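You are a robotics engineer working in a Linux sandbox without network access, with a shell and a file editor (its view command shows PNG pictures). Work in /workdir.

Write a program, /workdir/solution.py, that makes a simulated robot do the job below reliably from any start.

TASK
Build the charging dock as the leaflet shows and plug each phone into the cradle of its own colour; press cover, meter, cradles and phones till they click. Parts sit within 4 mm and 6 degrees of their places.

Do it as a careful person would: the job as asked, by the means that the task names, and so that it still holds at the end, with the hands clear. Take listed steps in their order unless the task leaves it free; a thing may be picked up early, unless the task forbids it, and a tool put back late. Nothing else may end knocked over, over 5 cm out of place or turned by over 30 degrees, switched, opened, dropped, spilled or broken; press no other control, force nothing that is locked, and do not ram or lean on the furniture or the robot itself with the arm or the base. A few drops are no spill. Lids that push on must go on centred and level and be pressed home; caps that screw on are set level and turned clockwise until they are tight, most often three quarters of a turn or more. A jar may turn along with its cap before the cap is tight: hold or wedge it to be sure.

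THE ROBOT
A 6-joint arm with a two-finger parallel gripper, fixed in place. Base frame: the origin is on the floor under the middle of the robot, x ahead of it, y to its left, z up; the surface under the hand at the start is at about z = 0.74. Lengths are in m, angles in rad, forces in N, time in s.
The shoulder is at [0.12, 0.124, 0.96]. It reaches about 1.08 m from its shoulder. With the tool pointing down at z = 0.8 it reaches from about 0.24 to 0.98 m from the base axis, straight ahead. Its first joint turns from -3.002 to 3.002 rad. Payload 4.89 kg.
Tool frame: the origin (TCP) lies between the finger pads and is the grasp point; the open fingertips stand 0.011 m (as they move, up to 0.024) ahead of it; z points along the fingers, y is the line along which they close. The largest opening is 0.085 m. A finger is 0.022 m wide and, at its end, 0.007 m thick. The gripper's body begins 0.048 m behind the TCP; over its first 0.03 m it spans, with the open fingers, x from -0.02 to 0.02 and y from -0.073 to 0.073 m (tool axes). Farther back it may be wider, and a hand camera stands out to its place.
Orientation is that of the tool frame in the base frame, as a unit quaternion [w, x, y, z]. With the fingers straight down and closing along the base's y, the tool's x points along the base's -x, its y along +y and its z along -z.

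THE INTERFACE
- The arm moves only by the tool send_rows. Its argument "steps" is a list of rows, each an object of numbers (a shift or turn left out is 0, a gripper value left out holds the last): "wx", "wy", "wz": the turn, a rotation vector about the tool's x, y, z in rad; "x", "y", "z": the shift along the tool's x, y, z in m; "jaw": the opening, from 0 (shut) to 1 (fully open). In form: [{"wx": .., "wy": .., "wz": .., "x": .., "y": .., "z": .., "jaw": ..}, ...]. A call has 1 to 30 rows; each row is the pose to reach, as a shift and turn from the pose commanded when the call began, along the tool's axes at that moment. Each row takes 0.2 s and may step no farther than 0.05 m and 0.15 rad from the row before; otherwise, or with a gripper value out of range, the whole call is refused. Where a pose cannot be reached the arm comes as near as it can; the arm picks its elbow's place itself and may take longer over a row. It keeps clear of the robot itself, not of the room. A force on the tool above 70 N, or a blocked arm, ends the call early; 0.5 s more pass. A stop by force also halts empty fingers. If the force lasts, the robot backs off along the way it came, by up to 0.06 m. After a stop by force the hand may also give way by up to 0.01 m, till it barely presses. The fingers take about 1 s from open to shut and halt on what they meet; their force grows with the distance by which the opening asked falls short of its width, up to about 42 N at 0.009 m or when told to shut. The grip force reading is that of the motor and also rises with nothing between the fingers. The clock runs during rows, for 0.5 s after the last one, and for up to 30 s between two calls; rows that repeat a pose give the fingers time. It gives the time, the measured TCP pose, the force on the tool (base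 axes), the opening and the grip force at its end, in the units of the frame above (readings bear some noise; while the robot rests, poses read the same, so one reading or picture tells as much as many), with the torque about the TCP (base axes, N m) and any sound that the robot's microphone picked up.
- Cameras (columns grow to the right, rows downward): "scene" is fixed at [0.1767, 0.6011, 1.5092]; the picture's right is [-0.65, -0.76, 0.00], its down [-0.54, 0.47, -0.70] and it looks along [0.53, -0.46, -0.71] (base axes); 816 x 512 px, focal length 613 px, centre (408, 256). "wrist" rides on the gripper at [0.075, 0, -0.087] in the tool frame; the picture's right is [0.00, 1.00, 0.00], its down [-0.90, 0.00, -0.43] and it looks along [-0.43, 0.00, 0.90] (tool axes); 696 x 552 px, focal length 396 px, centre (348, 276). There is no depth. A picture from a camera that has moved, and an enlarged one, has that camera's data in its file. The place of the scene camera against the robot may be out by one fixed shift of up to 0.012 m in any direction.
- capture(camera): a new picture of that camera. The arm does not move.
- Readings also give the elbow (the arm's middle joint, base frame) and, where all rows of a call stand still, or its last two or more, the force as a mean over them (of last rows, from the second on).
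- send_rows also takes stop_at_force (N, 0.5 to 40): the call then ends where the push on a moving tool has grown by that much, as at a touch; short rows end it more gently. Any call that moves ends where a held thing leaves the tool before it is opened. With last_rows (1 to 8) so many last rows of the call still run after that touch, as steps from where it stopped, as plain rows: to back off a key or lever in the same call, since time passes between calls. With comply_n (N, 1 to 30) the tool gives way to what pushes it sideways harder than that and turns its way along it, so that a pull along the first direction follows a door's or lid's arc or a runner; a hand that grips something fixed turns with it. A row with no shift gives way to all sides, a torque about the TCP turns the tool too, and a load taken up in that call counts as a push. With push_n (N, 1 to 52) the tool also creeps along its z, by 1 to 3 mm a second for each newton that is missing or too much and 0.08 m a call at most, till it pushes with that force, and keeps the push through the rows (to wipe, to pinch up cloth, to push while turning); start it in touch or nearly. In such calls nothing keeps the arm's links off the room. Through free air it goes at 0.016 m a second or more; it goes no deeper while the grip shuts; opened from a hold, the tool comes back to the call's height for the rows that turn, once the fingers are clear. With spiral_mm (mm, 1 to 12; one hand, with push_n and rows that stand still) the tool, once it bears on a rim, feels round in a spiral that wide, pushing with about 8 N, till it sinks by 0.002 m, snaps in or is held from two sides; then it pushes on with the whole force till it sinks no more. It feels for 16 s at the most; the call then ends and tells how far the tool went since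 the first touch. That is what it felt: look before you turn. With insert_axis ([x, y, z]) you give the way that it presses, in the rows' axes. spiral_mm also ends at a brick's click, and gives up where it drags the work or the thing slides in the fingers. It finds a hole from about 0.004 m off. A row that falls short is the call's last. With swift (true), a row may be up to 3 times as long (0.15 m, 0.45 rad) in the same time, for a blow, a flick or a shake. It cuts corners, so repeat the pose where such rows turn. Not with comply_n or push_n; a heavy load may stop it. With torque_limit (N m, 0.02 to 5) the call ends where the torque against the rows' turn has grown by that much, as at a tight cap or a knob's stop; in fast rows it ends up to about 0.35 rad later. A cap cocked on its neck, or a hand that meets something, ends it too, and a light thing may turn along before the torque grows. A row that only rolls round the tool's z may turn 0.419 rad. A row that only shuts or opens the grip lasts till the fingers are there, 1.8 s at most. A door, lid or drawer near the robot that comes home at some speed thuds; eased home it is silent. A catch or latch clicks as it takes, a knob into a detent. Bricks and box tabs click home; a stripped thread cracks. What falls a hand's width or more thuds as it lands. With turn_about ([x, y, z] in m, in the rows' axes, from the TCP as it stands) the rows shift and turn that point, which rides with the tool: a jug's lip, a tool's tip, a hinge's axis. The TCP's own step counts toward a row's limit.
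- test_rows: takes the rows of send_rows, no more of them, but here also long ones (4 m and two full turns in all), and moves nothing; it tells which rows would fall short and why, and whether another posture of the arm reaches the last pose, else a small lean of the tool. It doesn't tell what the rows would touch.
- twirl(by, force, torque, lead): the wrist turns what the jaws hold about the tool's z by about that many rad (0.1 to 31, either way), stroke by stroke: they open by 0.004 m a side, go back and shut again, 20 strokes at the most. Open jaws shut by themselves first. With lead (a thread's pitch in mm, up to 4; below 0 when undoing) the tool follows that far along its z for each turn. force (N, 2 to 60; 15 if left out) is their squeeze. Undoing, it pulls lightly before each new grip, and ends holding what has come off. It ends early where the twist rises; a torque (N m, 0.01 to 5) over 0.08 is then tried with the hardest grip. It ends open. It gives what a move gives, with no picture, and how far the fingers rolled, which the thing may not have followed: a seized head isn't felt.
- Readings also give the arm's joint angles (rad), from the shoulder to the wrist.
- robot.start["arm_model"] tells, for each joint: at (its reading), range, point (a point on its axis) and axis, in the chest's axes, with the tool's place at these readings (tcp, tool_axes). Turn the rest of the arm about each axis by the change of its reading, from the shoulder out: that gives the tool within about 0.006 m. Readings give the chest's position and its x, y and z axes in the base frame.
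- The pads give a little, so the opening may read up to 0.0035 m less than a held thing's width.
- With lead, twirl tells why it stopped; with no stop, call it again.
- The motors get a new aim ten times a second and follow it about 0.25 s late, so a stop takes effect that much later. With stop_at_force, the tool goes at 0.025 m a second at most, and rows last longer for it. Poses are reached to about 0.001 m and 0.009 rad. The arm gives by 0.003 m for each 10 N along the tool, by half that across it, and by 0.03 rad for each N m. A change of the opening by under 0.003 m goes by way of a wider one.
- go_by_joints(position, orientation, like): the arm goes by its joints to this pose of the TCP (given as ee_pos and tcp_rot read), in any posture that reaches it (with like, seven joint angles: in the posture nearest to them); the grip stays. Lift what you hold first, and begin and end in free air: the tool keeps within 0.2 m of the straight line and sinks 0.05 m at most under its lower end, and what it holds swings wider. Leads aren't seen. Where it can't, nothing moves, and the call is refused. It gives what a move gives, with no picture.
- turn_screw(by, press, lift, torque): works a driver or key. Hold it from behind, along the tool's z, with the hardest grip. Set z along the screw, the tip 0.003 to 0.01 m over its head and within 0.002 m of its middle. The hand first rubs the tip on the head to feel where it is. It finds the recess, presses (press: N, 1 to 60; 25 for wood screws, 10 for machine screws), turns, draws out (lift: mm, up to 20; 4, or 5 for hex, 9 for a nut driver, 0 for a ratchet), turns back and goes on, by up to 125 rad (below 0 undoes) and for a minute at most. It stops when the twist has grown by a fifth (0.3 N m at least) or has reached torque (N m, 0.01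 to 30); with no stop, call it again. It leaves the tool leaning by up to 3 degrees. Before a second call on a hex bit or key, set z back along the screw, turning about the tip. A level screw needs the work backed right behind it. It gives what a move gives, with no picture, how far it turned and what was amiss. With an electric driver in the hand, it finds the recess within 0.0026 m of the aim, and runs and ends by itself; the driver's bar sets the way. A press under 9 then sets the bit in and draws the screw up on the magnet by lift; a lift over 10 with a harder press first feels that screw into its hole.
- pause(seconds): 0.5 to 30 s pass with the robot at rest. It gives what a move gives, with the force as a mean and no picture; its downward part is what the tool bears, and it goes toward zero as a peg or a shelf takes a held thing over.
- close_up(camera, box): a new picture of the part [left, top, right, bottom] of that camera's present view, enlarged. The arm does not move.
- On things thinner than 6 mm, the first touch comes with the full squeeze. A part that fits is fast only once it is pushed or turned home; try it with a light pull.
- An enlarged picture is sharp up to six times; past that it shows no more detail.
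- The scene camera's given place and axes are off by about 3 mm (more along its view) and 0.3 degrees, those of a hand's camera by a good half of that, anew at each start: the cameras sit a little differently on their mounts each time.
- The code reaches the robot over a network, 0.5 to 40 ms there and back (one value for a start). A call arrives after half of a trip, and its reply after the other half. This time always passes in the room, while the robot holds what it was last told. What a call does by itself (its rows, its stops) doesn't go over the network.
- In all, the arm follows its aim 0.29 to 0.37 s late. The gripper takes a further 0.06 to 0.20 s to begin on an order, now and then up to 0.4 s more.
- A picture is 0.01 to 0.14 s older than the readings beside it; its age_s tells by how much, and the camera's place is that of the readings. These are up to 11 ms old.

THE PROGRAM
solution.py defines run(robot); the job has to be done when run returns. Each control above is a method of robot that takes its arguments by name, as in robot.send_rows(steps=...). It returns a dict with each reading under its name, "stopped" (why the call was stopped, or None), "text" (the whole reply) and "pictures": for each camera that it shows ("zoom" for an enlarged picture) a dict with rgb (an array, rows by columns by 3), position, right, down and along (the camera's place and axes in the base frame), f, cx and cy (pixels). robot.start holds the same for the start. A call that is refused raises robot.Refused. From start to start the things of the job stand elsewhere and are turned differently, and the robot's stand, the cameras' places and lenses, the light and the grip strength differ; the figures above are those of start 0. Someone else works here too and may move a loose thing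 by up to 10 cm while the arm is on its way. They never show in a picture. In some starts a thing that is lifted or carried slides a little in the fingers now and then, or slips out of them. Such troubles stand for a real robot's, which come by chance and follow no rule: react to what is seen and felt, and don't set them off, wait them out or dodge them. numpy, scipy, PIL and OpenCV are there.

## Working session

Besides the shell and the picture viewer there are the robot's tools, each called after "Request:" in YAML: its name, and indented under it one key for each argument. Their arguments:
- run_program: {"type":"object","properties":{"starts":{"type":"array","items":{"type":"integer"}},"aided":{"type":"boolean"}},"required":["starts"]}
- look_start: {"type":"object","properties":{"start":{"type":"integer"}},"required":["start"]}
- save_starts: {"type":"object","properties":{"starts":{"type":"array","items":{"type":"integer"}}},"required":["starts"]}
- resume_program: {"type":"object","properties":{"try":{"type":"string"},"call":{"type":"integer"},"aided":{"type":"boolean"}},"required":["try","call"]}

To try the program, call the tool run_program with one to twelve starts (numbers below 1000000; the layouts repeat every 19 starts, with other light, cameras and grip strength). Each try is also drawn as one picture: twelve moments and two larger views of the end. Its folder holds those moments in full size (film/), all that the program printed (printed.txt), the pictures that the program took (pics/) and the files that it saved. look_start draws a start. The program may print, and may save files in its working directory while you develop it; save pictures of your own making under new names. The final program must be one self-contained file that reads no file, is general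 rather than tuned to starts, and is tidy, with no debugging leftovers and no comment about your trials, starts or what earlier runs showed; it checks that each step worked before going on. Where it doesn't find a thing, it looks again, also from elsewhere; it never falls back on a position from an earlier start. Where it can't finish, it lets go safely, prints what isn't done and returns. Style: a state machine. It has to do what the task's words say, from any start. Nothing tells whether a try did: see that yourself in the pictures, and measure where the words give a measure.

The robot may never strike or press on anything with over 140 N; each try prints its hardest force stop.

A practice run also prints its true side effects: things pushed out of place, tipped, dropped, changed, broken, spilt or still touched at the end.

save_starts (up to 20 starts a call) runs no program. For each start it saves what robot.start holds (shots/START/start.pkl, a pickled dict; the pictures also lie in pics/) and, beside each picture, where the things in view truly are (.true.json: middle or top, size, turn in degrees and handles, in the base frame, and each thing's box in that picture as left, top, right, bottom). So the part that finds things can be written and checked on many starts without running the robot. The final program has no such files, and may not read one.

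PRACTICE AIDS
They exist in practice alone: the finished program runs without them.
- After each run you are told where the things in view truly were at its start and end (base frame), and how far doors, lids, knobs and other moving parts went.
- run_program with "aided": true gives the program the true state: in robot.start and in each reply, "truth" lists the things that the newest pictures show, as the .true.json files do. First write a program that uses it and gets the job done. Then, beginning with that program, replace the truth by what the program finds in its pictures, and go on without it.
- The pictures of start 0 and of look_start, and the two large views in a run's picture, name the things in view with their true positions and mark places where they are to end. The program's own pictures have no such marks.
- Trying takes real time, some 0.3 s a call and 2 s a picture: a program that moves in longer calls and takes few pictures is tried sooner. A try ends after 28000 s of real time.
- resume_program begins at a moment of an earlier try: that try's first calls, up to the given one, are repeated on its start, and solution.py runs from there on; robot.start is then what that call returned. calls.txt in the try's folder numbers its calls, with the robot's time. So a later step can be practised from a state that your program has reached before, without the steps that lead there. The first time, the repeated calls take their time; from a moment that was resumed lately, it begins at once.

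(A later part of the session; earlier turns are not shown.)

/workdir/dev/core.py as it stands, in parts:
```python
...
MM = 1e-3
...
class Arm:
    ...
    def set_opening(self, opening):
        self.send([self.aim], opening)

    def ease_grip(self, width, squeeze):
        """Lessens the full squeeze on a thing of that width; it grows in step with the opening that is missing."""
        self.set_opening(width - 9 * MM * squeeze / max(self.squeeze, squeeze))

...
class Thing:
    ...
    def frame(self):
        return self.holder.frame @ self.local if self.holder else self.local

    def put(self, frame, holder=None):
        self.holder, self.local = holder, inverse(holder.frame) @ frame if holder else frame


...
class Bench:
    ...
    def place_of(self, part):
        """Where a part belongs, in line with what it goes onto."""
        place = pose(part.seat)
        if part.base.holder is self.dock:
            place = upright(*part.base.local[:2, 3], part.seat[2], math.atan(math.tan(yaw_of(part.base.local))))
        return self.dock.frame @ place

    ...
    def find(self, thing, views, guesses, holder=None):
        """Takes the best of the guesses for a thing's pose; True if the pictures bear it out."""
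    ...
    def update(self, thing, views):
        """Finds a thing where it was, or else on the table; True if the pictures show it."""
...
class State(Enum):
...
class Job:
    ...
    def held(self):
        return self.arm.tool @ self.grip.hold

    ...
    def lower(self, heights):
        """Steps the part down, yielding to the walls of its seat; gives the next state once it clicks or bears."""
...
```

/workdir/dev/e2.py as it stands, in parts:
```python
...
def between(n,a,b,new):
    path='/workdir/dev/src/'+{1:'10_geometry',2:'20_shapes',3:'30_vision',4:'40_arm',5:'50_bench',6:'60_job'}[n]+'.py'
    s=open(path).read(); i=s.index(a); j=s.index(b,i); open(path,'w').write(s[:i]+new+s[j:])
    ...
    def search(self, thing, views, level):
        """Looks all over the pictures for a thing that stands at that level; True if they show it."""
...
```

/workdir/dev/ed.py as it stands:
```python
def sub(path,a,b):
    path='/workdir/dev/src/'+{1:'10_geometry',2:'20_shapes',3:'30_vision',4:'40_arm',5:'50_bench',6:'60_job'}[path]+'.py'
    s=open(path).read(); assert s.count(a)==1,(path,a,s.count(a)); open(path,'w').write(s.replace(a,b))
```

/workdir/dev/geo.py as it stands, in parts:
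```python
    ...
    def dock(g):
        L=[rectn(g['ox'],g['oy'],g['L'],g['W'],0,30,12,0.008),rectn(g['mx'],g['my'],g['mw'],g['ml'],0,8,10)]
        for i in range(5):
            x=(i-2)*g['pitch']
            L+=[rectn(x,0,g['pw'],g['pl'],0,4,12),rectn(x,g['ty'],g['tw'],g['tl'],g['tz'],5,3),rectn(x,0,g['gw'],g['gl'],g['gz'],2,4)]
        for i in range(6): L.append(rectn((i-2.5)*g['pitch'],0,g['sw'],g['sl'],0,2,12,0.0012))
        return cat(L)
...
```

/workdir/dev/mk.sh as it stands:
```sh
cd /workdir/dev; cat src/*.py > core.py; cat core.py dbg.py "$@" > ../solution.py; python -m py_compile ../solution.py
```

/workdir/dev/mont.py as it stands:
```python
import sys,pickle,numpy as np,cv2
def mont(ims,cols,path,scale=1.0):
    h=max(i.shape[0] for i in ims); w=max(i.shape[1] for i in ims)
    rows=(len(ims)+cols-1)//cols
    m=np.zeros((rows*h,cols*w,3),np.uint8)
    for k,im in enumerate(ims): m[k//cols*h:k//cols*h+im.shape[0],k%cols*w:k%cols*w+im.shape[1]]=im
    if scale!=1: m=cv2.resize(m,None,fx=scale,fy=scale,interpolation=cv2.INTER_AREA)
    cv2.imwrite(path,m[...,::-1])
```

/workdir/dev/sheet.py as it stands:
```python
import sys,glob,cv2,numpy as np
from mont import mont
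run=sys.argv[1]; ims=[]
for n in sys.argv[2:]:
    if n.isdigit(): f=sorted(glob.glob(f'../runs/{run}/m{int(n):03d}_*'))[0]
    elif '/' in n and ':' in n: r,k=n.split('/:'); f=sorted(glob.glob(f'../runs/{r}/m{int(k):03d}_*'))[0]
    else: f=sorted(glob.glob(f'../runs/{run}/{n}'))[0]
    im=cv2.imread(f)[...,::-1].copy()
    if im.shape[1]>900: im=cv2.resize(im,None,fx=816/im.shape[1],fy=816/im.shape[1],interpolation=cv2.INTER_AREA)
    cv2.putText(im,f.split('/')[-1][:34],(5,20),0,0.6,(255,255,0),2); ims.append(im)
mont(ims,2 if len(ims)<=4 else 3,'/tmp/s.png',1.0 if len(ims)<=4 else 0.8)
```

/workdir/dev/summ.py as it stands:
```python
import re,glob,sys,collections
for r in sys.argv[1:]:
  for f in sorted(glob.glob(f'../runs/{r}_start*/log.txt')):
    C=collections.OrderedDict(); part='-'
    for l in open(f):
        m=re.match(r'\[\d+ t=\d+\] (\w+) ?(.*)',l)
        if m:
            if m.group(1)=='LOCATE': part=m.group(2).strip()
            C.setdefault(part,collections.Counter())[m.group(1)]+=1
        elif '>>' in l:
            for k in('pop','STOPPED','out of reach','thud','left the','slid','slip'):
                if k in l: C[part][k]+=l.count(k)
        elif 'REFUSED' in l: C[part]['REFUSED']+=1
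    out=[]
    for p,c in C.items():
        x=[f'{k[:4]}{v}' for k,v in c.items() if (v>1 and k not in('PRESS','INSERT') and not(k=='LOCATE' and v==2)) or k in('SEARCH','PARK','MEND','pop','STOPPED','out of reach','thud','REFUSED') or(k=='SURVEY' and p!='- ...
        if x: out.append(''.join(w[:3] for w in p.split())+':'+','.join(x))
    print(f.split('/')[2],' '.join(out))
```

```bash
cd /workdir/runs && p(){ awk -v a="$2" -v b="$3" '$0~"LOCATE "a{f=1} $0~"LOCATE "b{f=0} f' 022_start$1/log.txt | cut -c1-140; }; p 53 "yellow phone" "red phone" | tail -n 22; echo; p 64 "purple phone" "blue phone" | head -32; echo; p 61 "power" "cover"
```

```text
  cmd [-0.1 0.3 1. ] is [-0.2 0.2 1.3] [ 0 1 -1] F [-0.3 0. 1.1]
  cmd [-0.1 0.3 -0.5] is [-0.4 0.2 -0.4] [ 0 1 -1] F [-0.2 0.2 1.1]
  cmd [-0.1 0.3 -2. ] is [-0.2 0.1 -1.3] [ 0 1 -1] F [-0.1 0.1 1.1]
  cmd [-0.1 0.3 -3.5] is [-0.3 -0.1 -3.2] [ 0 1 -1] F [ 0. -0. 1.1]
  cmd [-0.1 0.3 -5. ] is [-0.3 0. -4.7] [ 0 1 -1] F [0. 0.1 1.3]
  cmd [-0.1 0.3 -6.5] is [-0.4 0.1 -5.8] [ 0 1 -1] F [-0.1 -0.2 1.5]
  grip 72.1 F 34.3 [ 0.1 -0.2 0.8]
  >> 436 ['heard: snap, pop']
  cmd [-0.1 0.3 -8. ] is [-0.7 0.3 -6.2] [-2 5 -3] F [-0.1 -1.4 3.3]
[438 t=602] CHECK 
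  fit m117 d= dock [-0.1 0. 0.1 -0. 0.2 -0.5] merit 0.65 sup 0.78 seen 0.12
  fit m118 d= yellow phone [-8.6 0.7 0.7 1.6 -9. -4.4] merit 0.26 sup 0.38 seen 0.47
[439 t=602] SEARCH 
  recover yellow phone True dock [588. 177.4 914.1]
[441 t=606] MEND 
  at [505.5 171.2 858.2] [ 0.3 0. -0.1]
  at [527.8 171.1 809.1] [1.4 0.5 0.6]
  at [529.6 171.3 805.6] [0.7 1.2 0.4]
  at [529.5 171.2 805.3] [-0.8 -0.6 1.4]
  >> 446 ['heard: snap']
  at [529.8 170.8 804.1] [-3.4 -0.7 2.6]
  at [503.8 170.4 858.5] [-0.1 0.7 0.6]

[324 t=463] LOCATE purple phone
  fit m085 d= purple phone [-2.6 -0.6 0.1 1.4 -9.5 1. ] merit 0.12 sup 0.73 seen 0.40
  fit m086 d= purple phone [ 2.6 0.6 0.1 -1.5 9.8 1. ] merit 0.61 sup 0.71 seen 0.40
  grip w 72 yaw 167 roll -0.00 pitch 0.01 at [593.3 463.8 898.2]
[326 t=467] LOCATE purple phone
  fit m087 d= purple phone [ -2.3 -0.1 -1.2 -0.9 -21.1 -1.8] merit 0.85 sup 0.98 seen 0.43
  fit m088 d= purple phone [ 2.3 0.1 -1.2 0.9 21.1 -1.8] merit 0.16 sup 0.98 seen 0.43
  grip w 72 yaw 167 roll -0.00 pitch -0.01 at [595.6 463.3 897.1]
[328 t=473] GRASP 
  grip 71.8 F 42.6 [0.1 0.1 0.3]
[332 t=480] SEARCH 
  recover purple phone False phone rack 
  recover purple phone False phone rack 
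[338 t=492] SURVEY 
[348 t=507] LOCATE purple phone
  fit m089 d= purple phone [ -1.3 0.4 0.3 0.4 -17.4 2.4] merit 0.12 sup 0.73 seen 0.40
  fit m090 d= purple phone [ 1.3 -0.4 0.3 -0.4 17.4 2.4] merit 0.63 sup 0.73 seen 0.40
  grip w 72 yaw 167 roll -0.00 pitch 0.01 at [593.7 463.7 897.2]
[350 t=512] LOCATE purple phone
  fit m091 d= purple phone [ -1.4 -0.4 -1.1 -0.3 -11.8 -1.7] merit 0.86 sup 1.00 seen 0.41
  fit m092 d= purple phone [ 1.4 0.4 -1.1 0.3 11.8 -1.8] merit 0.16 sup 1.00 seen 0.41
  grip w 72 yaw 167 roll -0.01 pitch -0.00 at [595.2 463.8 896.1]
[352 t=519] GRASP 
  grip 72.3 F 43.2 [-0.1 -0. 0.2]
[356 t=526] CARRY 
[357 t=531] ALIGN 
  fit m093 d= dock [-0.9 -0.6 -0.3 -0.1 0.1 -3. ] merit 0.70 sup 0.81 seen 0.25
  fit m094 d= purple phone [ 1.9 -0.8 -2.2 4.7 14. -2.1] merit 0.84 sup 0.98 seen 0.61
  fit m095 d= purple phone [ 1.9 -0.8 -2.2 5.1 14.1 -1.9] merit 0.84 sup 0.98 seen 0.61
[362 t=533] AIM 
  cmd [ 0. -0. 23.] is [ 0.6 1.3 22.6] [4 2 3] F [ 0.1 0.2 -1.8]
  cmd [-0.4 -0.9 23. ] is [-0.2 -0.6 23.3] [4 2 3] F [-0.1 -0.1 -1.7]

[33 t=84] LOCATE power module
  fit m001 d= power module [-1.7 1.2 1.4 0.1 -0.2 0.5] merit 0.99 sup 1.00 seen 0.71
  grip w 56 yaw 68 roll -0.00 pitch -0.39 at [902.8 512. 770. ]
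[35 t=98] GRASP 
  grip 55.6 F 44.0 [-0.1 0.2 0. ]
[39 t=104] CARRY 
[40 t=108] ALIGN 
  fit m002 d= dock [-0.2 -0.5 -0.2 -0. 0.1 0.1] merit 0.81 sup 0.99 seen 0.21
  fit m003 d= power module [-0.7 -0. 0.6 0.3 -6.1 4. ] merit 0.90 sup 0.91 seen 0.62
  fit m004 d= power module [-0.7 -0. 0.6 0.7 -6.1 4.7] merit 0.90 sup 0.91 seen 0.62
[45 t=110] AIM 
  cmd [-0. -0. 13.] is [ 0.1 0. 13.8] [ 3 -3 5] F [ 0.4 0.3 -0.7]
[46 t=112] INSERT 
  cmd [-0.1 -0. 6.5] is [-0.1 0.1 7.5] [ 3 -3 5] F [ 0.4 0.1 -1. ]
  cmd [-0.1 -0. 2.5] is [ 0.2 -0.3 5.4] [ 1 -7 5] F [-0.4 -0.4 3. ]
[48 t=114] PRESS 
  cmd [-0.1 -0. 1. ] is [ 0.2 -0.1 5.4] [ 1 -9 3] F [ 0.2 -1.4 6. ]
  cmd [-0.1 -0.2 -0.5] is [ 0.3 -0. 5.3] [ 3 -7 5] F [-1.9 -0.6 9.1]
  cmd [-0.2 -0.2 -2. ] is [ 0.4 -0.1 5.3] [ 2 -11 5] F [-1.4 1.6 10.2]
  cmd [-0.4 -0. -3.5] is [-0.2 -0.3 4.5] [ 2 -15 5] F [-1.6 0.1 12.2]
  cmd [-0.5 -0. -5. ] is [-0.2 -0.2 4.4] [ 3 -11 3] F [-3.7 -0.2 14. ]
  cmd [-0.9 -0. -6.5] is [-0.1 -0.2 4.4] [ 2 -13 3] F [-0.6 0.3 17.3]
[54 t=121] ALIGN 
  fit m005 d= dock [ 0.1 -0. -0. 0.1 -0. -0.1] merit 0.81 sup 0.99 seen 0.21
  fit m006 d= power module [ 0.1 -0. -3.5 -1.4 6.8 0.6] merit 0.85 sup 0.92 seen 0.60
  fit m007 d= power module [ 0.2 -0. -3.5 -1.6 6.7 0.6] merit 0.85 sup 0.92 seen 0.60
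[59 t=124] AIM 
  cmd [ 0. 0. 13.] is [ 0.2 0.1 14.1] [ 2 -2 2] F [-0.2 -0.2 -1.1]
[60 t=126] INSERT 
  cmd [-0.1 -0.1 6.5] is [-1.2 -0.1 7.5] [ 2 -2 2] F [ 0.3 0.1 -0.7]
  cmd [-0.1 -0.1 2.5] is [-0.4 -0.3 3.9] [ 2 -2 2] F [ 0.4 0.5 -0.7]
[62 t=128] PRESS 
  cmd [-0.1 -0.1 1. ] is [-0.4 -0.4 2.1] [ 2 -2 2] F [-0.2 0.2 -0.8]
  cmd [-0.1 -0.1 -0.5] is [-0.3 -0.5 0.9] [-1 -4 1] F [-0.3 0. 0.3]
  cmd [-0.1 -0.1 -2. ] is [-0.1 -0.4 0.9] [-1 -6 2] F [-0.7 -0. 3.8]
  cmd [-0.2 -0.1 -3.5] is [-0.1 -0.4 0.9] [-1 -6 2] F [-1.1 0. 5.9]
[68 t=136] CHECK 
  fit m008 d= dock [-0. 0. 0. -0.1 -0.1 0.7] merit 0.80 sup 0.98 seen 0.17
  fit m009 d= power module [ 0.5 -0.5 0.3 -1.2 -4.1 0.4] merit 0.99 sup 1.00 seen 0.59
```

```bash
cd /workdir/dev && python sheet.py 022_start53 118 117 022_start64/:85 022_start64/:87
```

```text
(no output)
```

View /tmp/s.png

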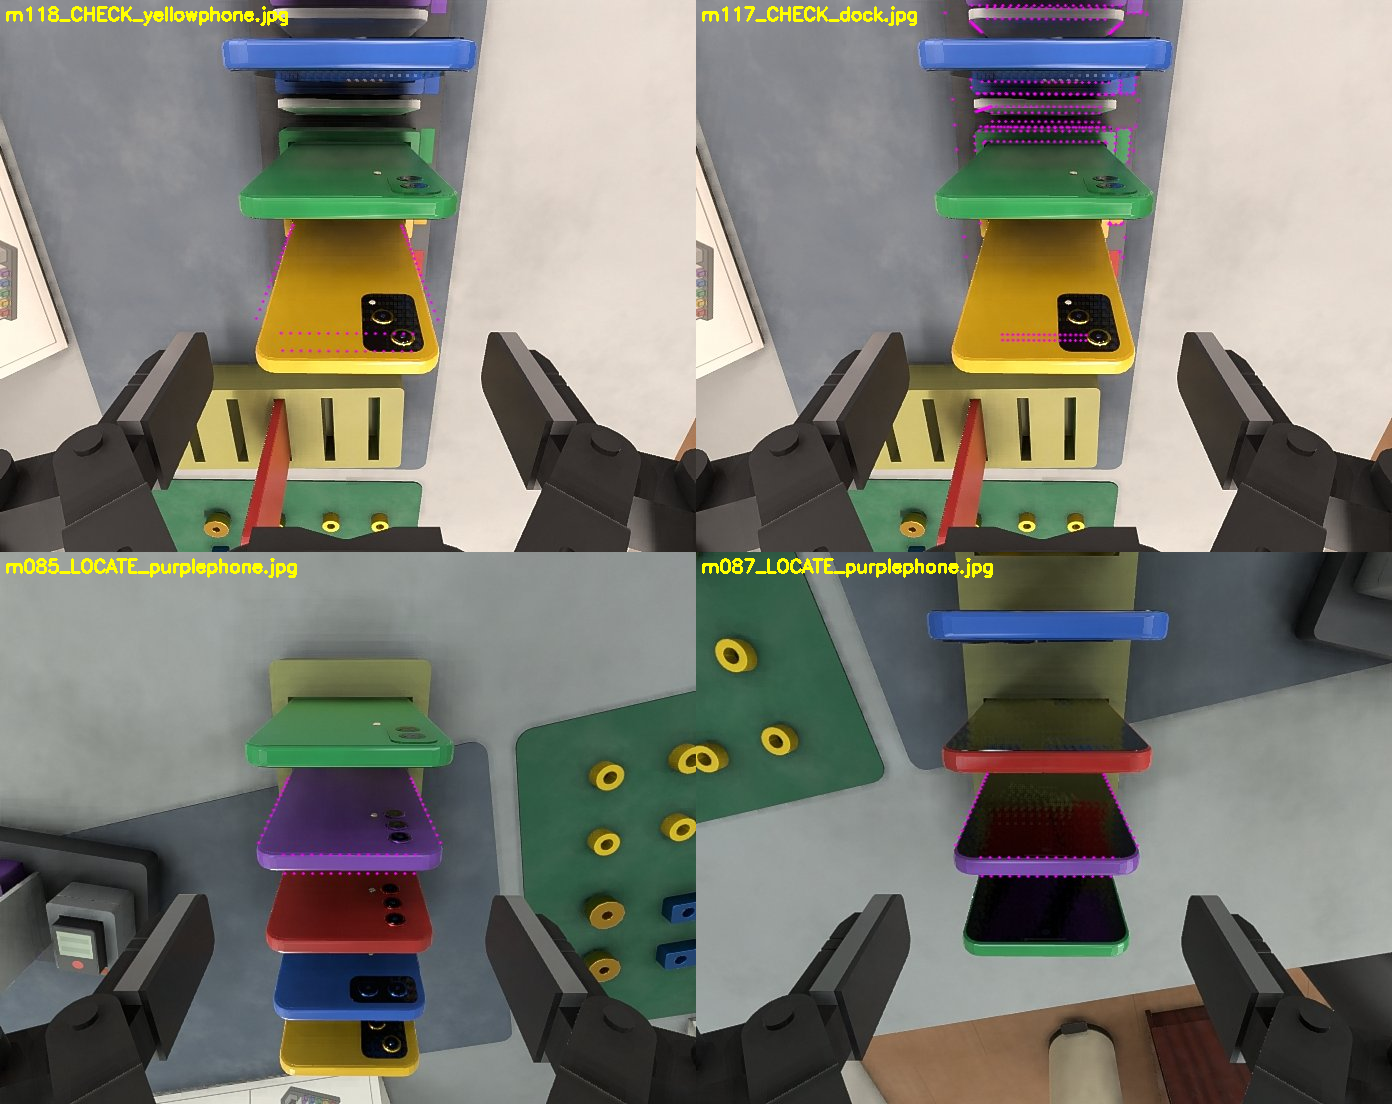

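```bash
cd /workdir/dev && cat > e5.py <<'E'
from ed import sub
from e2 import between
between(6,'        heights = iter(np.arange(1, -15, -1.5) * MM)','        return self.lower(heights) or State.ALIGN','''        heights = iter(np.arange(1, -20, -1.5) * MM)
        for squeeze in LIGHT_SQUEEZES if self.part.base.kind.clicks else ():
            self.arm.ease_grip(self.grip.width, squeeze)
            if self.lower(itertools.islice(heights, 4)) is State.RELEASE:
                return State.RELEASE
            self.arm.set_opening(0)
''')
sub(6,'LIGHT_SQUEEZE = 3.5','LIGHT_SQUEEZES = (4, 6)')
sub(4,'self.set_opening(width - 9 * MM * squeeze','self.set_opening(width - 0.5 * MM - 9 * MM * squeeze')
sub(6,'''        """The part has left the fingers."""
''','''        """The part has left the fingers.  If it had only been lifted, it is likely back where it stood."""
        if math.dist(self.held()[:2, 3], self.part.frame[:2, 3]) < 0.02:
            return State.LOCATE
''')
sub(5,'''        return (self.find(part, views, [self.place_of(part)], self.dock) or self.update(part, views)
                or not part.holder and self.search(part, views, self.dock.frame[2, 3]))''','''        if self.find(part, views, [self.place_of(part)], self.dock):
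            part.put(self.place_of(part), self.dock)
            return True
        return self.update(part, views) or not part.holder and self.search(part, views, self.dock.frame[2, 3])''')
E
python e5.py; sh mk.sh; cat > press.sh <<'E'
cd /workdir/runs; for f in $1_*/log.txt; do awk '/ grip [0-9]/{if(a){l=l"F"$4; a=0; p=1}} /^  asked/{l=(p?l"+":""); a=1; n=0} /^  cmd/{n++} /pop/{l=l"POP"} /LOCATE/{p=0} /CHECK/{if(p)printf "%s/%d ", l, n; p=0} END{print substr(FILENAME,10,3)}' $f; done
E
```

```text
(no output)
```

Request:
run_program:
  starts: [65,66,67,68,69,70,71,72,73,74]
  aided: true

```text
start 65: the program ran to its end; ended at 619 s after 459 calls; force stops 0; side effects: none; picture: runs/023_start65/film.png
truly, at the start (base frame, m): dock base middle [0.59, 0.074, 0.752], turned -108.0 degrees; power module middle [0.583, 0.29, 0.755], turned -101.0 degrees; divider middle [0.614, -0.16, 0.787], turned -18.0 degrees; divider middle [0.647, -0.171, 0.787], turned -18.0 degrees; divider middle [0.678, -0.181, 0.787], turned -18.0 degrees; divider middle [0.708, -0.191, 0.787], turned -18.0 degrees; divider middle [0.736, -0.2, 0.787], turned -18.0 degrees; divider middle [0.766, -0.21, 0.787], turned -18.0 degrees; module cover middle [0.793, -0.048, 0.756], turned -27.0 degrees; current meter middle [0.87, -0.143, 0.75], turned -154.0 degrees; red cradle middle [0.83, 0.19, 0.756], turned -96.0 degrees; red mended phone middle [0.635, 0.429, 0.821], turned -165.0 degrees; yellow cradle middle [0.833, 0.295, 0.756], turned 38.0 degrees; yellow mended phone middle [0.712, 0.449, 0.822], turned -165.0 degrees; green cradle middle [0.83, 0.146, 0.756], turned -90.0 degrees; green mended phone middle [0.557, 0.408, 0.821], turned -165.0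 degrees
truly, at the end (base frame, m): dock base middle [0.589, 0.074, 0.752], turned -108.0 degrees; divider middle [0.631, 0.205, 0.79], turned 72.0 degrees; divider middle [0.618, 0.165, 0.79], turned 72.0 degrees; divider middle [0.606, 0.126, 0.789], turned 72.0 degrees; divider middle [0.593, 0.085, 0.789], turned 72.0 degrees; divider middle [0.58, 0.045, 0.789], turned 72.0 degrees; divider middle [0.568, 0.007, 0.789], turned 72.0 degrees; module cover middle [0.553, -0.038, 0.776], turned -108.0 degrees; current meter middle [0.553, -0.038, 0.792], turned -108.0 degrees; red cradle middle [0.625, 0.187, 0.772], turned -108.0 degrees; red mended phone middle [0.625, 0.187, 0.84], turned -108.0 degrees; yellow cradle middle [0.613, 0.147, 0.772], turned 72.0 degrees; yellow mended phone middle [0.612, 0.147, 0.84], turned -108.0 degrees; green cradle middle [0.6, 0.107, 0.771], turned -108.0 degrees; green mended phone middle [0.599, 0.107, 0.839], turned -108.0 degrees; blue cradle middle [0.587, 0.067, 0.771], turned -108.0 degrees
The dock is built and the phones are plugged in.

start 66: the program ran to its end; ended at 702 s after 466 calls; force stops 0; side effects: none; picture: runs/023_start66/film.png
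truly, at the start (base frame, m): dock base middle [0.427, 0.284, 0.752], turned 0.0 degrees; power module middle [0.384, 0.176, 0.754], turned 37.0 degrees; divider middle [0.512, -0.048, 0.787], turned -29.0 degrees; divider middle [0.542, -0.065, 0.787], turned -29.0 degrees; divider middle [0.57, -0.08, 0.787], turned -29.0 degrees; divider middle [0.598, -0.096, 0.787], turned -29.0 degrees; divider middle [0.624, -0.11, 0.787], turned -29.0 degrees; divider middle [0.651, -0.126, 0.787], turned -29.0 degrees; module cover middle [0.699, 0.142, 0.756], turned 125.0 degrees; current meter middle [0.393, -0.036, 0.748], turned 167.0 degrees; red cradle middle [0.48, 0.114, 0.756], turned -14.0 degrees; red mended phone middle [0.54, 0.419, 0.821], turned 179.0 degrees; yellow cradle middle [0.698, 0.493, 0.756], turned -172.0 degrees; yellow mended phone middle [0.62, 0.418, 0.822], turned 179.0 degrees; green cradle middle [0.555, 0.073, 0.756], turned -142.0 degrees; green mended phone middle [0.46, 0.42, 0.821], turned 179.0 degrees
truly, at the end (base frame, m): dock base middle [0.426, 0.283, 0.752], turned 0.0 degrees; divider middle [0.286, 0.283, 0.788], turned 0.0 degrees; divider middle [0.328, 0.283, 0.788], turned 1.0 degrees; divider middle [0.367, 0.283, 0.789], turned 0.0 degrees; divider middle [0.412, 0.284, 0.789], turned 0.0 degrees; divider middle [0.454, 0.283, 0.789], turned 0.0 degrees; divider middle [0.493, 0.284, 0.789], turned 0.0 degrees; module cover middle [0.544, 0.284, 0.778], turned 0.0 degrees; current meter middle [0.544, 0.284, 0.794], turned 0.0 degrees; red cradle middle [0.307, 0.283, 0.77], turned 0.0 degrees; red mended phone middle [0.307, 0.283, 0.838], turned 0.0 degrees; yellow cradle middle [0.349, 0.283, 0.771], turned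 -180.0 degrees; yellow mended phone middle [0.349, 0.283, 0.839], turned 0.0 degrees; green cradle middle [0.391, 0.283, 0.771], turned 0.0 degrees; green mended phone middle [0.391, 0.283, 0.839], turned 0.0 degrees; blue cradle middle [0.433, 0.283, 0.771], turned 0.0 degrees
The dock is built and the phones are plugged in.

start 67: the program ran to its end; ended at 628 s after 460 calls; force stops 0; side effects: none; picture: runs/023_start67/film.png
truly, at the start (base frame, m): dock base middle [0.54, 0.245, 0.753], turned -90.0 degrees; power module middle [0.732, 0.135, 0.756], turned 114.0 degrees; divider middle [0.422, -0.069, 0.786], turned 4.0 degrees; divider middle [0.458, -0.066, 0.786], turned 4.0 degrees; divider middle [0.489, -0.064, 0.786], turned 4.0 degrees; divider middle [0.518, -0.062, 0.787], turned 4.0 degrees; divider middle [0.55, -0.06, 0.787], turned 4.0 degrees; divider middle [0.582, -0.057, 0.787], turned 4.0 degrees; module cover middle [0.65, 0.252, 0.756], turned -7.0 degrees; current meter middle [0.734, 0.005, 0.75], turned 38.0 degrees; red cradle middle [0.675, 0.354, 0.756], turned -76.0 degrees; red mended phone middle [0.573, 0.496, 0.822], turned 170.0 degrees; yellow cradle middle [0.355, 0.319, 0.754], turned -167.0 degrees; yellow mended phone middle [0.651, 0.482, 0.822], turned 170.0 degrees; green cradle middle [0.4, 0.216, 0.754], turned -56.0 degrees; green mended phone middle [0.494, 0.511, 0.822], turned 170.0 degrees
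truly, at the end (base frame, m): dock base middle [0.538, 0.245, 0.753], turned -90.0 degrees; divider middle [0.539, 0.175, 0.79], turned 90.0 degrees; divider middle [0.539, 0.215, 0.79], turned 90.0 degrees; divider middle [0.539, 0.262, 0.79], turned 90.0 degrees; divider middle [0.538, 0.304, 0.79], turned 90.0 degrees; divider middle [0.539, 0.344, 0.79], turned 90.0 degrees; divider middle [0.539, 0.387, 0.79], turned 90.0 degrees; module cover middle [0.538, 0.127, 0.778], turned -90.0 degrees; current meter middle [0.538, 0.127, 0.794], turned -90.0 degrees; red cradle middle [0.539, 0.364, 0.772], turned -90.0 degrees; red mended phone middle [0.539, 0.364, 0.84], turned -90.0 degrees; yellow cradle middle [0.539, 0.322, 0.772], turned 90.0 degrees; yellow mended phone middle [0.539, 0.322, 0.84], turned -90.0 degrees; green cradle middle [0.539, 0.28, 0.772], turned -90.0 degrees; green mended phone middle [0.539, 0.28, 0.84], turned -90.0 degrees; blue cradle middle [0.538, 0.238, 0.772], turned -90.0 degrees
The dock is built and the phones are plugged in.

start 68: the program ran to its end; ended at 637 s after 451 calls; force stops 0; side effects: none; picture: runs/023_start68/film.png
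truly, at the start (base frame, m): dock base middle [0.569, 0.177, 0.752], turned 83.0 degrees; power module middle [0.819, 0.011, 0.756], turned 84.0 degrees; divider middle [0.477, -0.15, 0.785], turned 16.0 degrees; divider middle [0.511, -0.141, 0.786], turned 16.0 degrees; divider middle [0.542, -0.132, 0.786], turned 16.0 degrees; divider middle [0.57, -0.125, 0.786], turned 16.0 degrees; divider middle [0.6, -0.116, 0.787], turned 16.0 degrees; divider middle [0.631, -0.107, 0.787], turned 16.0 degrees; module cover middle [0.732, -0.037, 0.756], turned 75.0 degrees; current meter middle [0.561, -0.28, 0.748], turned 8.0 degrees; red cradle middle [0.804, 0.21, 0.756], turned -153.0 degrees; red mended phone middle [0.625, 0.438, 0.821], turned -177.0 degrees; yellow cradle middle [0.691, 0.156, 0.756], turned -161.0 degrees; yellow mended phone middle [0.705, 0.442, 0.822], turned -177.0 degrees; green cradle middle [0.816, 0.107, 0.756], turned -26.0 degrees; green mended phone middle [0.545, 0.433, 0.821], turned -177.0 degrees
truly, at the end (base frame, m): dock base middle [0.568, 0.177, 0.752], turned 82.0 degrees; divider middle [0.576, 0.25, 0.789], turned 82.0 degrees; divider middle [0.565, 0.164, 0.789], turned 82.0 degrees; divider middle [0.56, 0.122, 0.789], turned 82.0 degrees; divider middle [0.554, 0.08, 0.789], turned 82.0 degrees; divider middle [0.549, 0.038, 0.789], turned -98.0 degrees; module cover middle [0.583, 0.294, 0.777], turned 82.0 degrees; red cradle middle [0.552, 0.059, 0.771], turned -97.0 degrees; red mended phone middle [0.55, 0.06, 0.839], turned 83.0 degrees; yellow cradle middle [0.557, 0.101, 0.771], turned -98.0 degrees; yellow mended phone middle [0.556, 0.101, 0.839], turned 82.0 degrees; green cradle middle [0.563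, 0.143, 0.771], turned -98.0 degrees; green mended phone middle [0.561, 0.143, 0.839], turned 82.0 degrees; blue cradle middle [0.568, 0.184, 0.771], turned -98.0 degrees; blue mended phone middle [0.567, 0.185, 0.839], turned 82.0 degrees; purple cradle middle [0.574, 0.226, 0.771], turned -98.0 degrees
The dock is built and the phones are plugged in.

start 69: the program ran to its end; ended at 662 s after 475 calls; force stops 0; side effects: none; picture: runs/023_start69/film.png
truly, at the start (base frame, m): dock base middle [0.5, 0.17, 0.752], turned 66.0 degrees; power module middle [0.823, 0.023, 0.756], turned -51.0 degrees; divider middle [0.506, -0.098, 0.786], turned 8.0 degrees; divider middle [0.541, -0.093, 0.786], turned 8.0 degrees; divider middle [0.572, -0.089, 0.786], turned 8.0 degrees; divider middle [0.601, -0.085, 0.786], turned 8.0 degrees; divider middle [0.633, -0.08, 0.787], turned 8.0 degrees; divider middle [0.664, -0.076, 0.787], turned 8.0 degrees; module cover middle [0.771, -0.204, 0.755], turned 57.0 degrees; current meter middle [0.815, 0.142, 0.75], turned -12.0 degrees; red cradle middle [0.693, 0.244, 0.756], turned 17.0 degrees; red mended phone middle [0.68, 0.46, 0.822], turned 180.0 degrees; yellow cradle middle [0.478, 0.444, 0.754], turned -159.0 degrees; yellow mended phone middle [0.76, 0.46, 0.822], turned 180.0 degrees; green cradle middle [0.805, 0.253, 0.756], turned -23.0 degrees; green mended phone middle [0.6, 0.46, 0.822], turned 180.0 degrees
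truly, at the end (base frame, m): dock base middle [0.5, 0.17, 0.752], turned 66.0 degrees; divider middle [0.527, 0.231, 0.789], turned 66.0 degrees; divider middle [0.51, 0.193, 0.789], turned 66.0 degrees; divider middle [0.492, 0.155, 0.789], turned 66.0 degrees; divider middle [0.475, 0.116, 0.789], turned 66.0 degrees; divider middle [0.458, 0.078, 0.788], turned 66.0 degrees; divider middle [0.44, 0.04, 0.788], turned 66.0 degrees; module cover middle [0.548, 0.277, 0.778], turned 66.0 degrees; current meter middle [0.548, 0.277, 0.794], turned 66.0 degrees; red cradle middle [0.45, 0.062, 0.77], turned 65.0 degrees; red mended phone middle [0.45, 0.061, 0.838], turned 65.0 degrees; yellow cradle middle [0.468, 0.1, 0.771], turned 66.0 degrees; yellow mended phone middle [0.468, 0.099, 0.839], turned 66.0 degrees; green cradle middle [0.485, 0.138, 0.771], turned -115.0 degrees; green mended phone middle [0.485, 0.138, 0.839], turned 65.0 degrees; blue cradle middle [0.503, 0.176, 0.771], turned 66.0 degrees
The dock is built and the phones are plugged in.

start 70: the program ran to its end; ended at 719 s after 485 calls; force stops 0; side effects: none; picture: runs/023_start70/film.png
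truly, at the start (base frame, m): dock base middle [0.64, 0.095, 0.753], turned -90.0 degrees; power module middle [0.508, -0.016, 0.754], turned -115.0 degrees; divider middle [0.552, -0.198, 0.787], turned 14.0 degrees; divider middle [0.586, -0.19, 0.787], turned 14.0 degrees; divider middle [0.617, -0.183, 0.787], turned 14.0 degrees; divider middle [0.648, -0.175, 0.787], turned 14.0 degrees; divider middle [0.676, -0.168, 0.787], turned 14.0 degrees; divider middle [0.707, -0.161, 0.787], turned 14.0 degrees; module cover middle [0.837, -0.131, 0.756], turned -39.0 degrees; current meter middle [0.741, 0.055, 0.75], turned 87.0 degrees; red cradle middle [0.791, 0.132, 0.756], turned -123.0 degrees; red mended phone middle [0.624, 0.379, 0.821], turned 167.0 degrees; yellow cradle middle [0.742, 0.279, 0.756], turned -94.0 degrees; yellow mended phone middle [0.702, 0.362, 0.822], turned 167.0 degrees; green cradle middle [0.837, -0.008, 0.756], turned 166.0 degrees; green mended phone middle [0.546, 0.397, 0.821], turned 167.0 degrees
truly, at the end (base frame, m): dock base middle [0.639, 0.095, 0.753], turned -90.0 degrees; divider middle [0.639, 0.025, 0.79], turned -89.0 degrees; divider middle [0.639, 0.067, 0.79], turned -89.0 degrees; divider middle [0.639, 0.109, 0.79], turned -89.0 degrees; divider middle [0.639, 0.151, 0.79], turned 91.0 degrees; divider middle [0.639, 0.196, 0.79], turned 90.0 degrees; divider middle [0.639, 0.238, 0.79], turned 90.0 degrees; module cover middle [0.64, -0.023, 0.778], turned -90.0 degrees; red cradle middle [0.639, 0.214, 0.772], turned -90.0 degrees; red mended phone middle [0.639, 0.214, 0.84], turned -89.0 degrees; yellow cradle middle [0.639, 0.172, 0.772], turned -90.0 degrees; yellow mended phone middle [0.639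, 0.172, 0.84], turned -90.0 degrees; green cradle middle [0.639, 0.13, 0.772], turned 90.0 degrees; green mended phone middle [0.639, 0.13, 0.84], turned -90.0 degrees; blue cradle middle [0.639, 0.088, 0.772], turned -90.0 degrees; blue mended phone middle [0.639, 0.088, 0.84], turned -89.0 degrees
The dock is built and the phones are plugged in.

start 71: the program ran to its end; ended at 588 s after 422 calls; force stops 0; side effects: none; picture: runs/023_start71/film.png
truly, at the start (base frame, m): dock base middle [0.64, 0.195, 0.753], turned -90.0 degrees; power module middle [0.482, 0.202, 0.754], turned -161.0 degrees; divider middle [0.506, -0.126, 0.786], turned -1.0 degrees; divider middle [0.542, -0.126, 0.786], turned -1.0 degrees; divider middle [0.573, -0.127, 0.786], turned -1.0 degrees; divider middle [0.602, -0.128, 0.786], turned -1.0 degrees; divider middle [0.634, -0.129, 0.787], turned -1.0 degrees; divider middle [0.666, -0.129, 0.787], turned -1.0 degrees; module cover middle [0.764, -0.003, 0.756], turned -58.0 degrees; current meter middle [0.499, 0.097, 0.748], turned 48.0 degrees; red cradle middle [0.8, 0.2, 0.756], turned -86.0 degrees; red mended phone middle [0.616, 0.497, 0.821], turned 163.0 degrees; yellow cradle middle [0.82, 0.124, 0.756], turned 51.0 degrees; yellow mended phone middle [0.693, 0.474, 0.822], turned 163.0 degrees; green cradle middle [0.562, 0.385, 0.756], turned -91.0 degrees; green mended phone middle [0.54, 0.52, 0.821], turned 163.0 degrees
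truly, at the end (base frame, m): dock base middle [0.639, 0.195, 0.753], turned -90.0 degrees; divider middle [0.506, -0.126, 0.786], turned -1.0 degrees; divider middle [0.639, 0.125, 0.79], turned -90.0 degrees; divider middle [0.639, 0.167, 0.79], turned 90.0 degrees; divider middle [0.639, 0.209, 0.79], turned 90.0 degrees; divider middle [0.639, 0.254, 0.79], turned 90.0 degrees; divider middle [0.638, 0.293, 0.79], turned 90.0 degrees; module cover middle [0.639, 0.077, 0.778], turned -90.0 degrees; current meter middle [0.639, 0.077, 0.794], turned -90.0 degrees; red cradle middle [0.639, 0.314, 0.772], turned -90.0 degrees; red mended phone middle [0.616, 0.497, 0.821], turned 163.0 degrees; yellow cradle middle [0.639, 0.272, 0.772], turned 90.0 degrees; yellow mended phone middle [0.693, 0.474, 0.822], turned 163.0 degrees; green cradle middle [0.639, 0.23, 0.772], turned -90.0 degrees; green mended phone middle [0.54, 0.52, 0.821], turned 163.0 degrees; blue cradle middle [0.639, 0.188, 0.772], turned -90.0 degrees
Not done: divider 6, purple phone, blue phone, green phone, yellow phone, red phone

start 72: the program ran to its end; ended at 628 s after 449 calls; force stops 0; side effects: none; picture: runs/023_start72/film.png
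truly, at the start (base frame, m): dock base middle [0.59, 0.095, 0.753], turned -90.0 degrees; power module middle [0.749, 0.036, 0.756], turned -149.0 degrees; divider middle [0.415, -0.227, 0.785], turned 2.0 degrees; divider middle [0.45, -0.225, 0.785], turned 2.0 degrees; divider middle [0.482, -0.224, 0.786], turned 2.0 degrees; divider middle [0.511, -0.223, 0.786], turned 2.0 degrees; divider middle [0.543, -0.222, 0.787], turned 2.0 degrees; divider middle [0.575, -0.221, 0.787], turned 2.0 degrees; module cover middle [0.731, -0.066, 0.756], turned -71.0 degrees; current meter middle [0.461, 0.11, 0.748], turned 59.0 degrees; red cradle middle [0.681, 0.129, 0.756], turned 175.0 degrees; red mended phone middle [0.644, 0.37, 0.822], turned -178.0 degrees; yellow cradle middle [0.717, 0.249, 0.756], turned -108.0 degrees; yellow mended phone middle [0.724, 0.372, 0.822], turned -178.0 degrees; green cradle middle [0.388, 0.091, 0.754], turned 150.0 degrees; green mended phone middle [0.565, 0.367, 0.822], turned -178.0 degrees
truly, at the end (base frame, m): dock base middle [0.589, 0.095, 0.753], turned -90.0 degrees; divider middle [0.589, 0.235, 0.79], turned 90.0 degrees; divider middle [0.59, 0.195, 0.79], turned 90.0 degrees; divider middle [0.59, 0.154, 0.79], turned 90.0 degrees; divider middle [0.59, 0.109, 0.79], turned -90.0 degrees; divider middle [0.589, 0.066, 0.79], turned -90.0 degrees; divider middle [0.59, 0.025, 0.79], turned -90.0 degrees; module cover middle [0.59, -0.023, 0.778], turned -90.0 degrees; current meter middle [0.59, -0.023, 0.794], turned -89.0 degrees; red cradle middle [0.589, 0.214, 0.772], turned 90.0 degrees; red mended phone middle [0.589, 0.214, 0.84], turned -90.0 degrees; yellow cradle middle [0.589, 0.172, 0.772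], turned -90.0 degrees; yellow mended phone middle [0.589, 0.172, 0.84], turned -90.0 degrees; green cradle middle [0.589, 0.13, 0.772], turned 90.0 degrees; green mended phone middle [0.589, 0.13, 0.84], turned -89.0 degrees; blue cradle middle [0.589, 0.088, 0.772], turned -90.0 degrees
The dock is built and the phones are plugged in.

start 73: the program ran to its end; ended at 623 s after 457 calls; force stops 0; side effects: none; picture: runs/023_start73/film.png
truly, at the start (base frame, m): dock base middle [0.627, 0.026, 0.752], turned -167.0 degrees; power module middle [0.654, 0.32, 0.756], turned 30.0 degrees; divider middle [0.564, -0.172, 0.786], turned -13.0 degrees; divider middle [0.599, -0.18, 0.786], turned -13.0 degrees; divider middle [0.63, -0.187, 0.786], turned -13.0 degrees; divider middle [0.658, -0.193, 0.786], turned -13.0 degrees; divider middle [0.689, -0.201, 0.787], turned -13.0 degrees; divider middle [0.72, -0.208, 0.787], turned -13.0 degrees; module cover middle [0.836, -0.238, 0.755], turned 83.0 degrees; current meter middle [0.877, -0.152, 0.75], turned -76.0 degrees; red cradle middle [0.878, 0.215, 0.756], turned -173.0 degrees; red mended phone middle [0.688, 0.456, 0.822], turned -171.0 degrees; yellow cradle middle [0.836, 0.313, 0.756], turned 95.0 degrees; yellow mended phone middle [0.767, 0.468, 0.822], turned -171.0 degrees; green cradle middle [0.855, 0.102, 0.756], turned -153.0 degrees; green mended phone middle [0.609, 0.444, 0.822], turned -171.0 degrees
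truly, at the end (base frame, m): dock base middle [0.626, 0.026, 0.752], turned -167.0 degrees; divider middle [0.761, 0.058, 0.79], turned 13.0 degrees; divider middle [0.719, 0.049, 0.79], turned 13.0 degrees; divider middle [0.678, 0.039, 0.789], turned 13.0 degrees; divider middle [0.637, 0.029, 0.789], turned 13.0 degrees; divider middle [0.596, 0.02, 0.789], turned 13.0 degrees; divider middle [0.557, 0.01, 0.789], turned 13.0 degrees; module cover middle [0.511, -0.001, 0.776], turned -167.0 degrees; current meter middle [0.511, -0.001, 0.792], turned -168.0 degrees; red cradle middle [0.742, 0.054, 0.772], turned -167.0 degrees; red mended phone middle [0.742, 0.054, 0.84], turned -167.0 degrees; yellow cradle middle [0.701, 0.044, 0.772], turned 13.0 degrees; yellow mended phone middle [0.701, 0.044, 0.84], turned -167.0 degrees; green cradle middle [0.66, 0.034, 0.771], turned -167.0 degrees; green mended phone middle [0.66, 0.034, 0.84], turned -167.0 degrees; blue cradle middle [0.62, 0.025, 0.771], turned 13.0 degrees
The dock is built and the phones are plugged in.

start 74: the program ran to its end; ended at 679 s after 465 calls; force stops 0; side effects: none; picture: runs/023_start74/film.png
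truly, at the start (base frame, m): dock base middle [0.445, 0.062, 0.752], turned 178.0 degrees; power module middle [0.642, 0.013, 0.756], turned 0.0 degrees; divider middle [0.514, -0.11, 0.787], turned -12.0 degrees; divider middle [0.548, -0.117, 0.787], turned -12.0 degrees; divider middle [0.58, -0.124, 0.787], turned -12.0 degrees; divider middle [0.611, -0.131, 0.787], turned -12.0 degrees; divider middle [0.639, -0.137, 0.787], turned -12.0 degrees; divider middle [0.671, -0.144, 0.787], turned -12.0 degrees; module cover middle [0.725, 0.045, 0.756], turned -84.0 degrees; current meter middle [0.736, -0.045, 0.75], turned -151.0 degrees; red cradle middle [0.519, 0.378, 0.756], turned -2.0 degrees; red mended phone middle [0.632, 0.496, 0.822], turned 179.0 degrees; yellow cradle middle [0.746, 0.367, 0.756], turned -154.0 degrees; yellow mended phone middle [0.712, 0.494, 0.822], turned 179.0 degrees; green cradle middle [0.664, 0.186, 0.756], turned -103.0 degrees; green mended phone middle [0.552, 0.498, 0.822], turned 179.0 degrees
truly, at the end (base frame, m): dock base middle [0.443, 0.062, 0.752], turned 178.0 degrees; divider middle [0.58, 0.056, 0.79], turned -2.0 degrees; divider middle [0.538, 0.058, 0.79], turned -2.0 degrees; divider middle [0.496, 0.061, 0.789], turned -2.0 degrees; divider middle [0.457, 0.061, 0.789], turned -3.0 degrees; divider middle [0.412, 0.064, 0.789], turned -2.0 degrees; divider middle [0.372, 0.065, 0.789], turned -2.0 degrees; module cover middle [0.325, 0.067, 0.776], turned 178.0 degrees; current meter middle [0.325, 0.067, 0.792], turned 178.0 degrees; red cradle middle [0.562, 0.057, 0.772], turned 178.0 degrees; red mended phone middle [0.561, 0.057, 0.84], turned 178.0 degrees; yellow cradle middle [0.52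, 0.059, 0.772], turned -2.0 degrees; yellow mended phone middle [0.52, 0.059, 0.84], turned 178.0 degrees; green cradle middle [0.478, 0.061, 0.771], turned 177.0 degrees; green mended phone middle [0.478, 0.061, 0.84], turned 177.0 degrees; blue cradle middle [0.436, 0.063, 0.771], turned -2.0 degrees
The dock is built and the phones are plugged in.
```

```bash
cd /workdir/dev; python summ.py 023; sh press.sh 023; awk '/LOCATE divider 6/{f=1} f' ../runs/023_start71/log.txt | cut -c1-150 | head -60
```

```text
023_start65 powmod:LOCA3,SEAR1 blupho:LOCA3,GRAS2,STOP1,left2 grepho:pop1,MEND1
023_start66 purpho:pop1,MEND1 blupho:pop1,MEND1 grepho:pop1,MEND1 yelpho:pop1,MEND1
023_start67 powmod:AIM2 grepho:pop1,MEND1 yelpho:pop1,MEND1
023_start68 powmod:LOCA3,GRAS2,SEAR1
023_start69 purcra:GRAS2,PARK1,STOP1 div3:ALIG2,AIM2 grepho:LOCA3,GRAS2,STOP1,left2,pop1,MEND1
023_start70 met:SEAR1 grecra:GRAS2,CARR2,STOP1,left2,SEAR1 grepho:GRAS2,STOP1,left2 yelpho:GRAS2,STOP1,left2,pop1,MEND1
023_start71 redcra:LOCA3,GRAS2,SEAR1 div1:SEAR1 div2:LOCA4,SEAR2,SURV1 div3:SEAR1 div4:SEAR1 div5:SEAR1 div6:LOCA4,SEAR4,SURV3
023_start72 cov:SEAR1 met:pop1,MEND1 blupho:pop1,MEND1
023_start73 powmod:LOCA3,GRAS2,SEAR1 blupho:pop1,MEND1 yelpho:pop1,MEND1
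023_start74 purcra:LOCA3,SEAR1 blupho:pop1,MEND1 yelpho:pop1,MEND1
F16.2/1 F6.0/1 F5.6/1 F2.8POP/1 F3.1/1 F6.1/1 65/
F4.3/1 F3.7POP/1 F4.4/1 F1.8POP/1 F3.3POP/1 F5.1/1 66/
F6.0/2 F5.2/4 F5.0/1 F5.7POP/1 F5.4POP/1 F5.5/2 67/
F4.2/1 F5.6/1 F4.1/1 F5.6/1 F5.0/1 F3.7/1 68/
F5.1/2 F6.1/3 F6.0/4 F5.9POP/2 F6.1/2 F6.6/2 69/
F4.3/1 F3.3/1 F3.1/3 F3.4/4 F3.1POP/1 F3.7/2 70/
F13.2/1 71/
F5.4POP/1 F5.6/1 F5.9POP/1 F6.8/1 F6.6/2 F5.6/1 72/
F5.3/1 F4.2/1 F4.0POP/1 F4.6/1 F4.2POP/1 F6.3/1 73/
F5.4/1 F5.0/1 F4.5POP/1 F2.3/1 F5.1POP/1 F4.3/1 74/
[359 t=483] LOCATE divider 6
  fit m088 d= divider 6 [0. 0.6 0. 1. 0.5 1. ] merit 0.06 sup 0.06 seen 0.46
  grip w 70 yaw -1 roll 0.00 pitch -0.01 at [ 684.3 -130.1 827.7]
[361 t=487] SEARCH 
  recover divider 6 False divider rack 
  recover divider 6 False divider rack 
[367 t=496] SURVEY 
[377 t=508] LOCATE divider 6
  fit m089 d= divider 6 [ 0.3 0.3 -0. 0.2 -3.2 0.1] merit 0.07 sup 0.07 seen 0.46
  grip w 70 yaw -1 roll 0.00 pitch -0.01 at [ 683.9 -129.7 827. ]
[379 t=518] SEARCH 
  recover divider 6 False divider rack 
  recover divider 6 False divider rack 
[385 t=527] SURVEY 
[395 t=539] LOCATE divider 6
  fit m090 d= divider 6 [-0.1 0. -0. -0. 0.9 0. ] merit 0.06 sup 0.06 seen 0.46
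  grip w 70 yaw -1 roll 0.00 pitch -0.01 at [ 684.2 -130. 827.2]
[397 t=548] SEARCH 
  recover divider 6 False divider rack 
  recover divider 6 False divider rack 
[403 t=557] SURVEY 
[413 t=569] LOCATE divider 6
  fit m091 d= divider 6 [ 0.7 0.8 0. 1.3 -2.8 1.3] merit 0.08 sup 0.08 seen 0.46
  grip w 70 yaw -1 roll 0.00 pitch -0.01 at [ 684. -129.9 827. ]
[415 t=578] SEARCH 
  recover divider 6 False divider rack 
  recover divider 6 False divider rack 
[421 t=587] FINISH 
```

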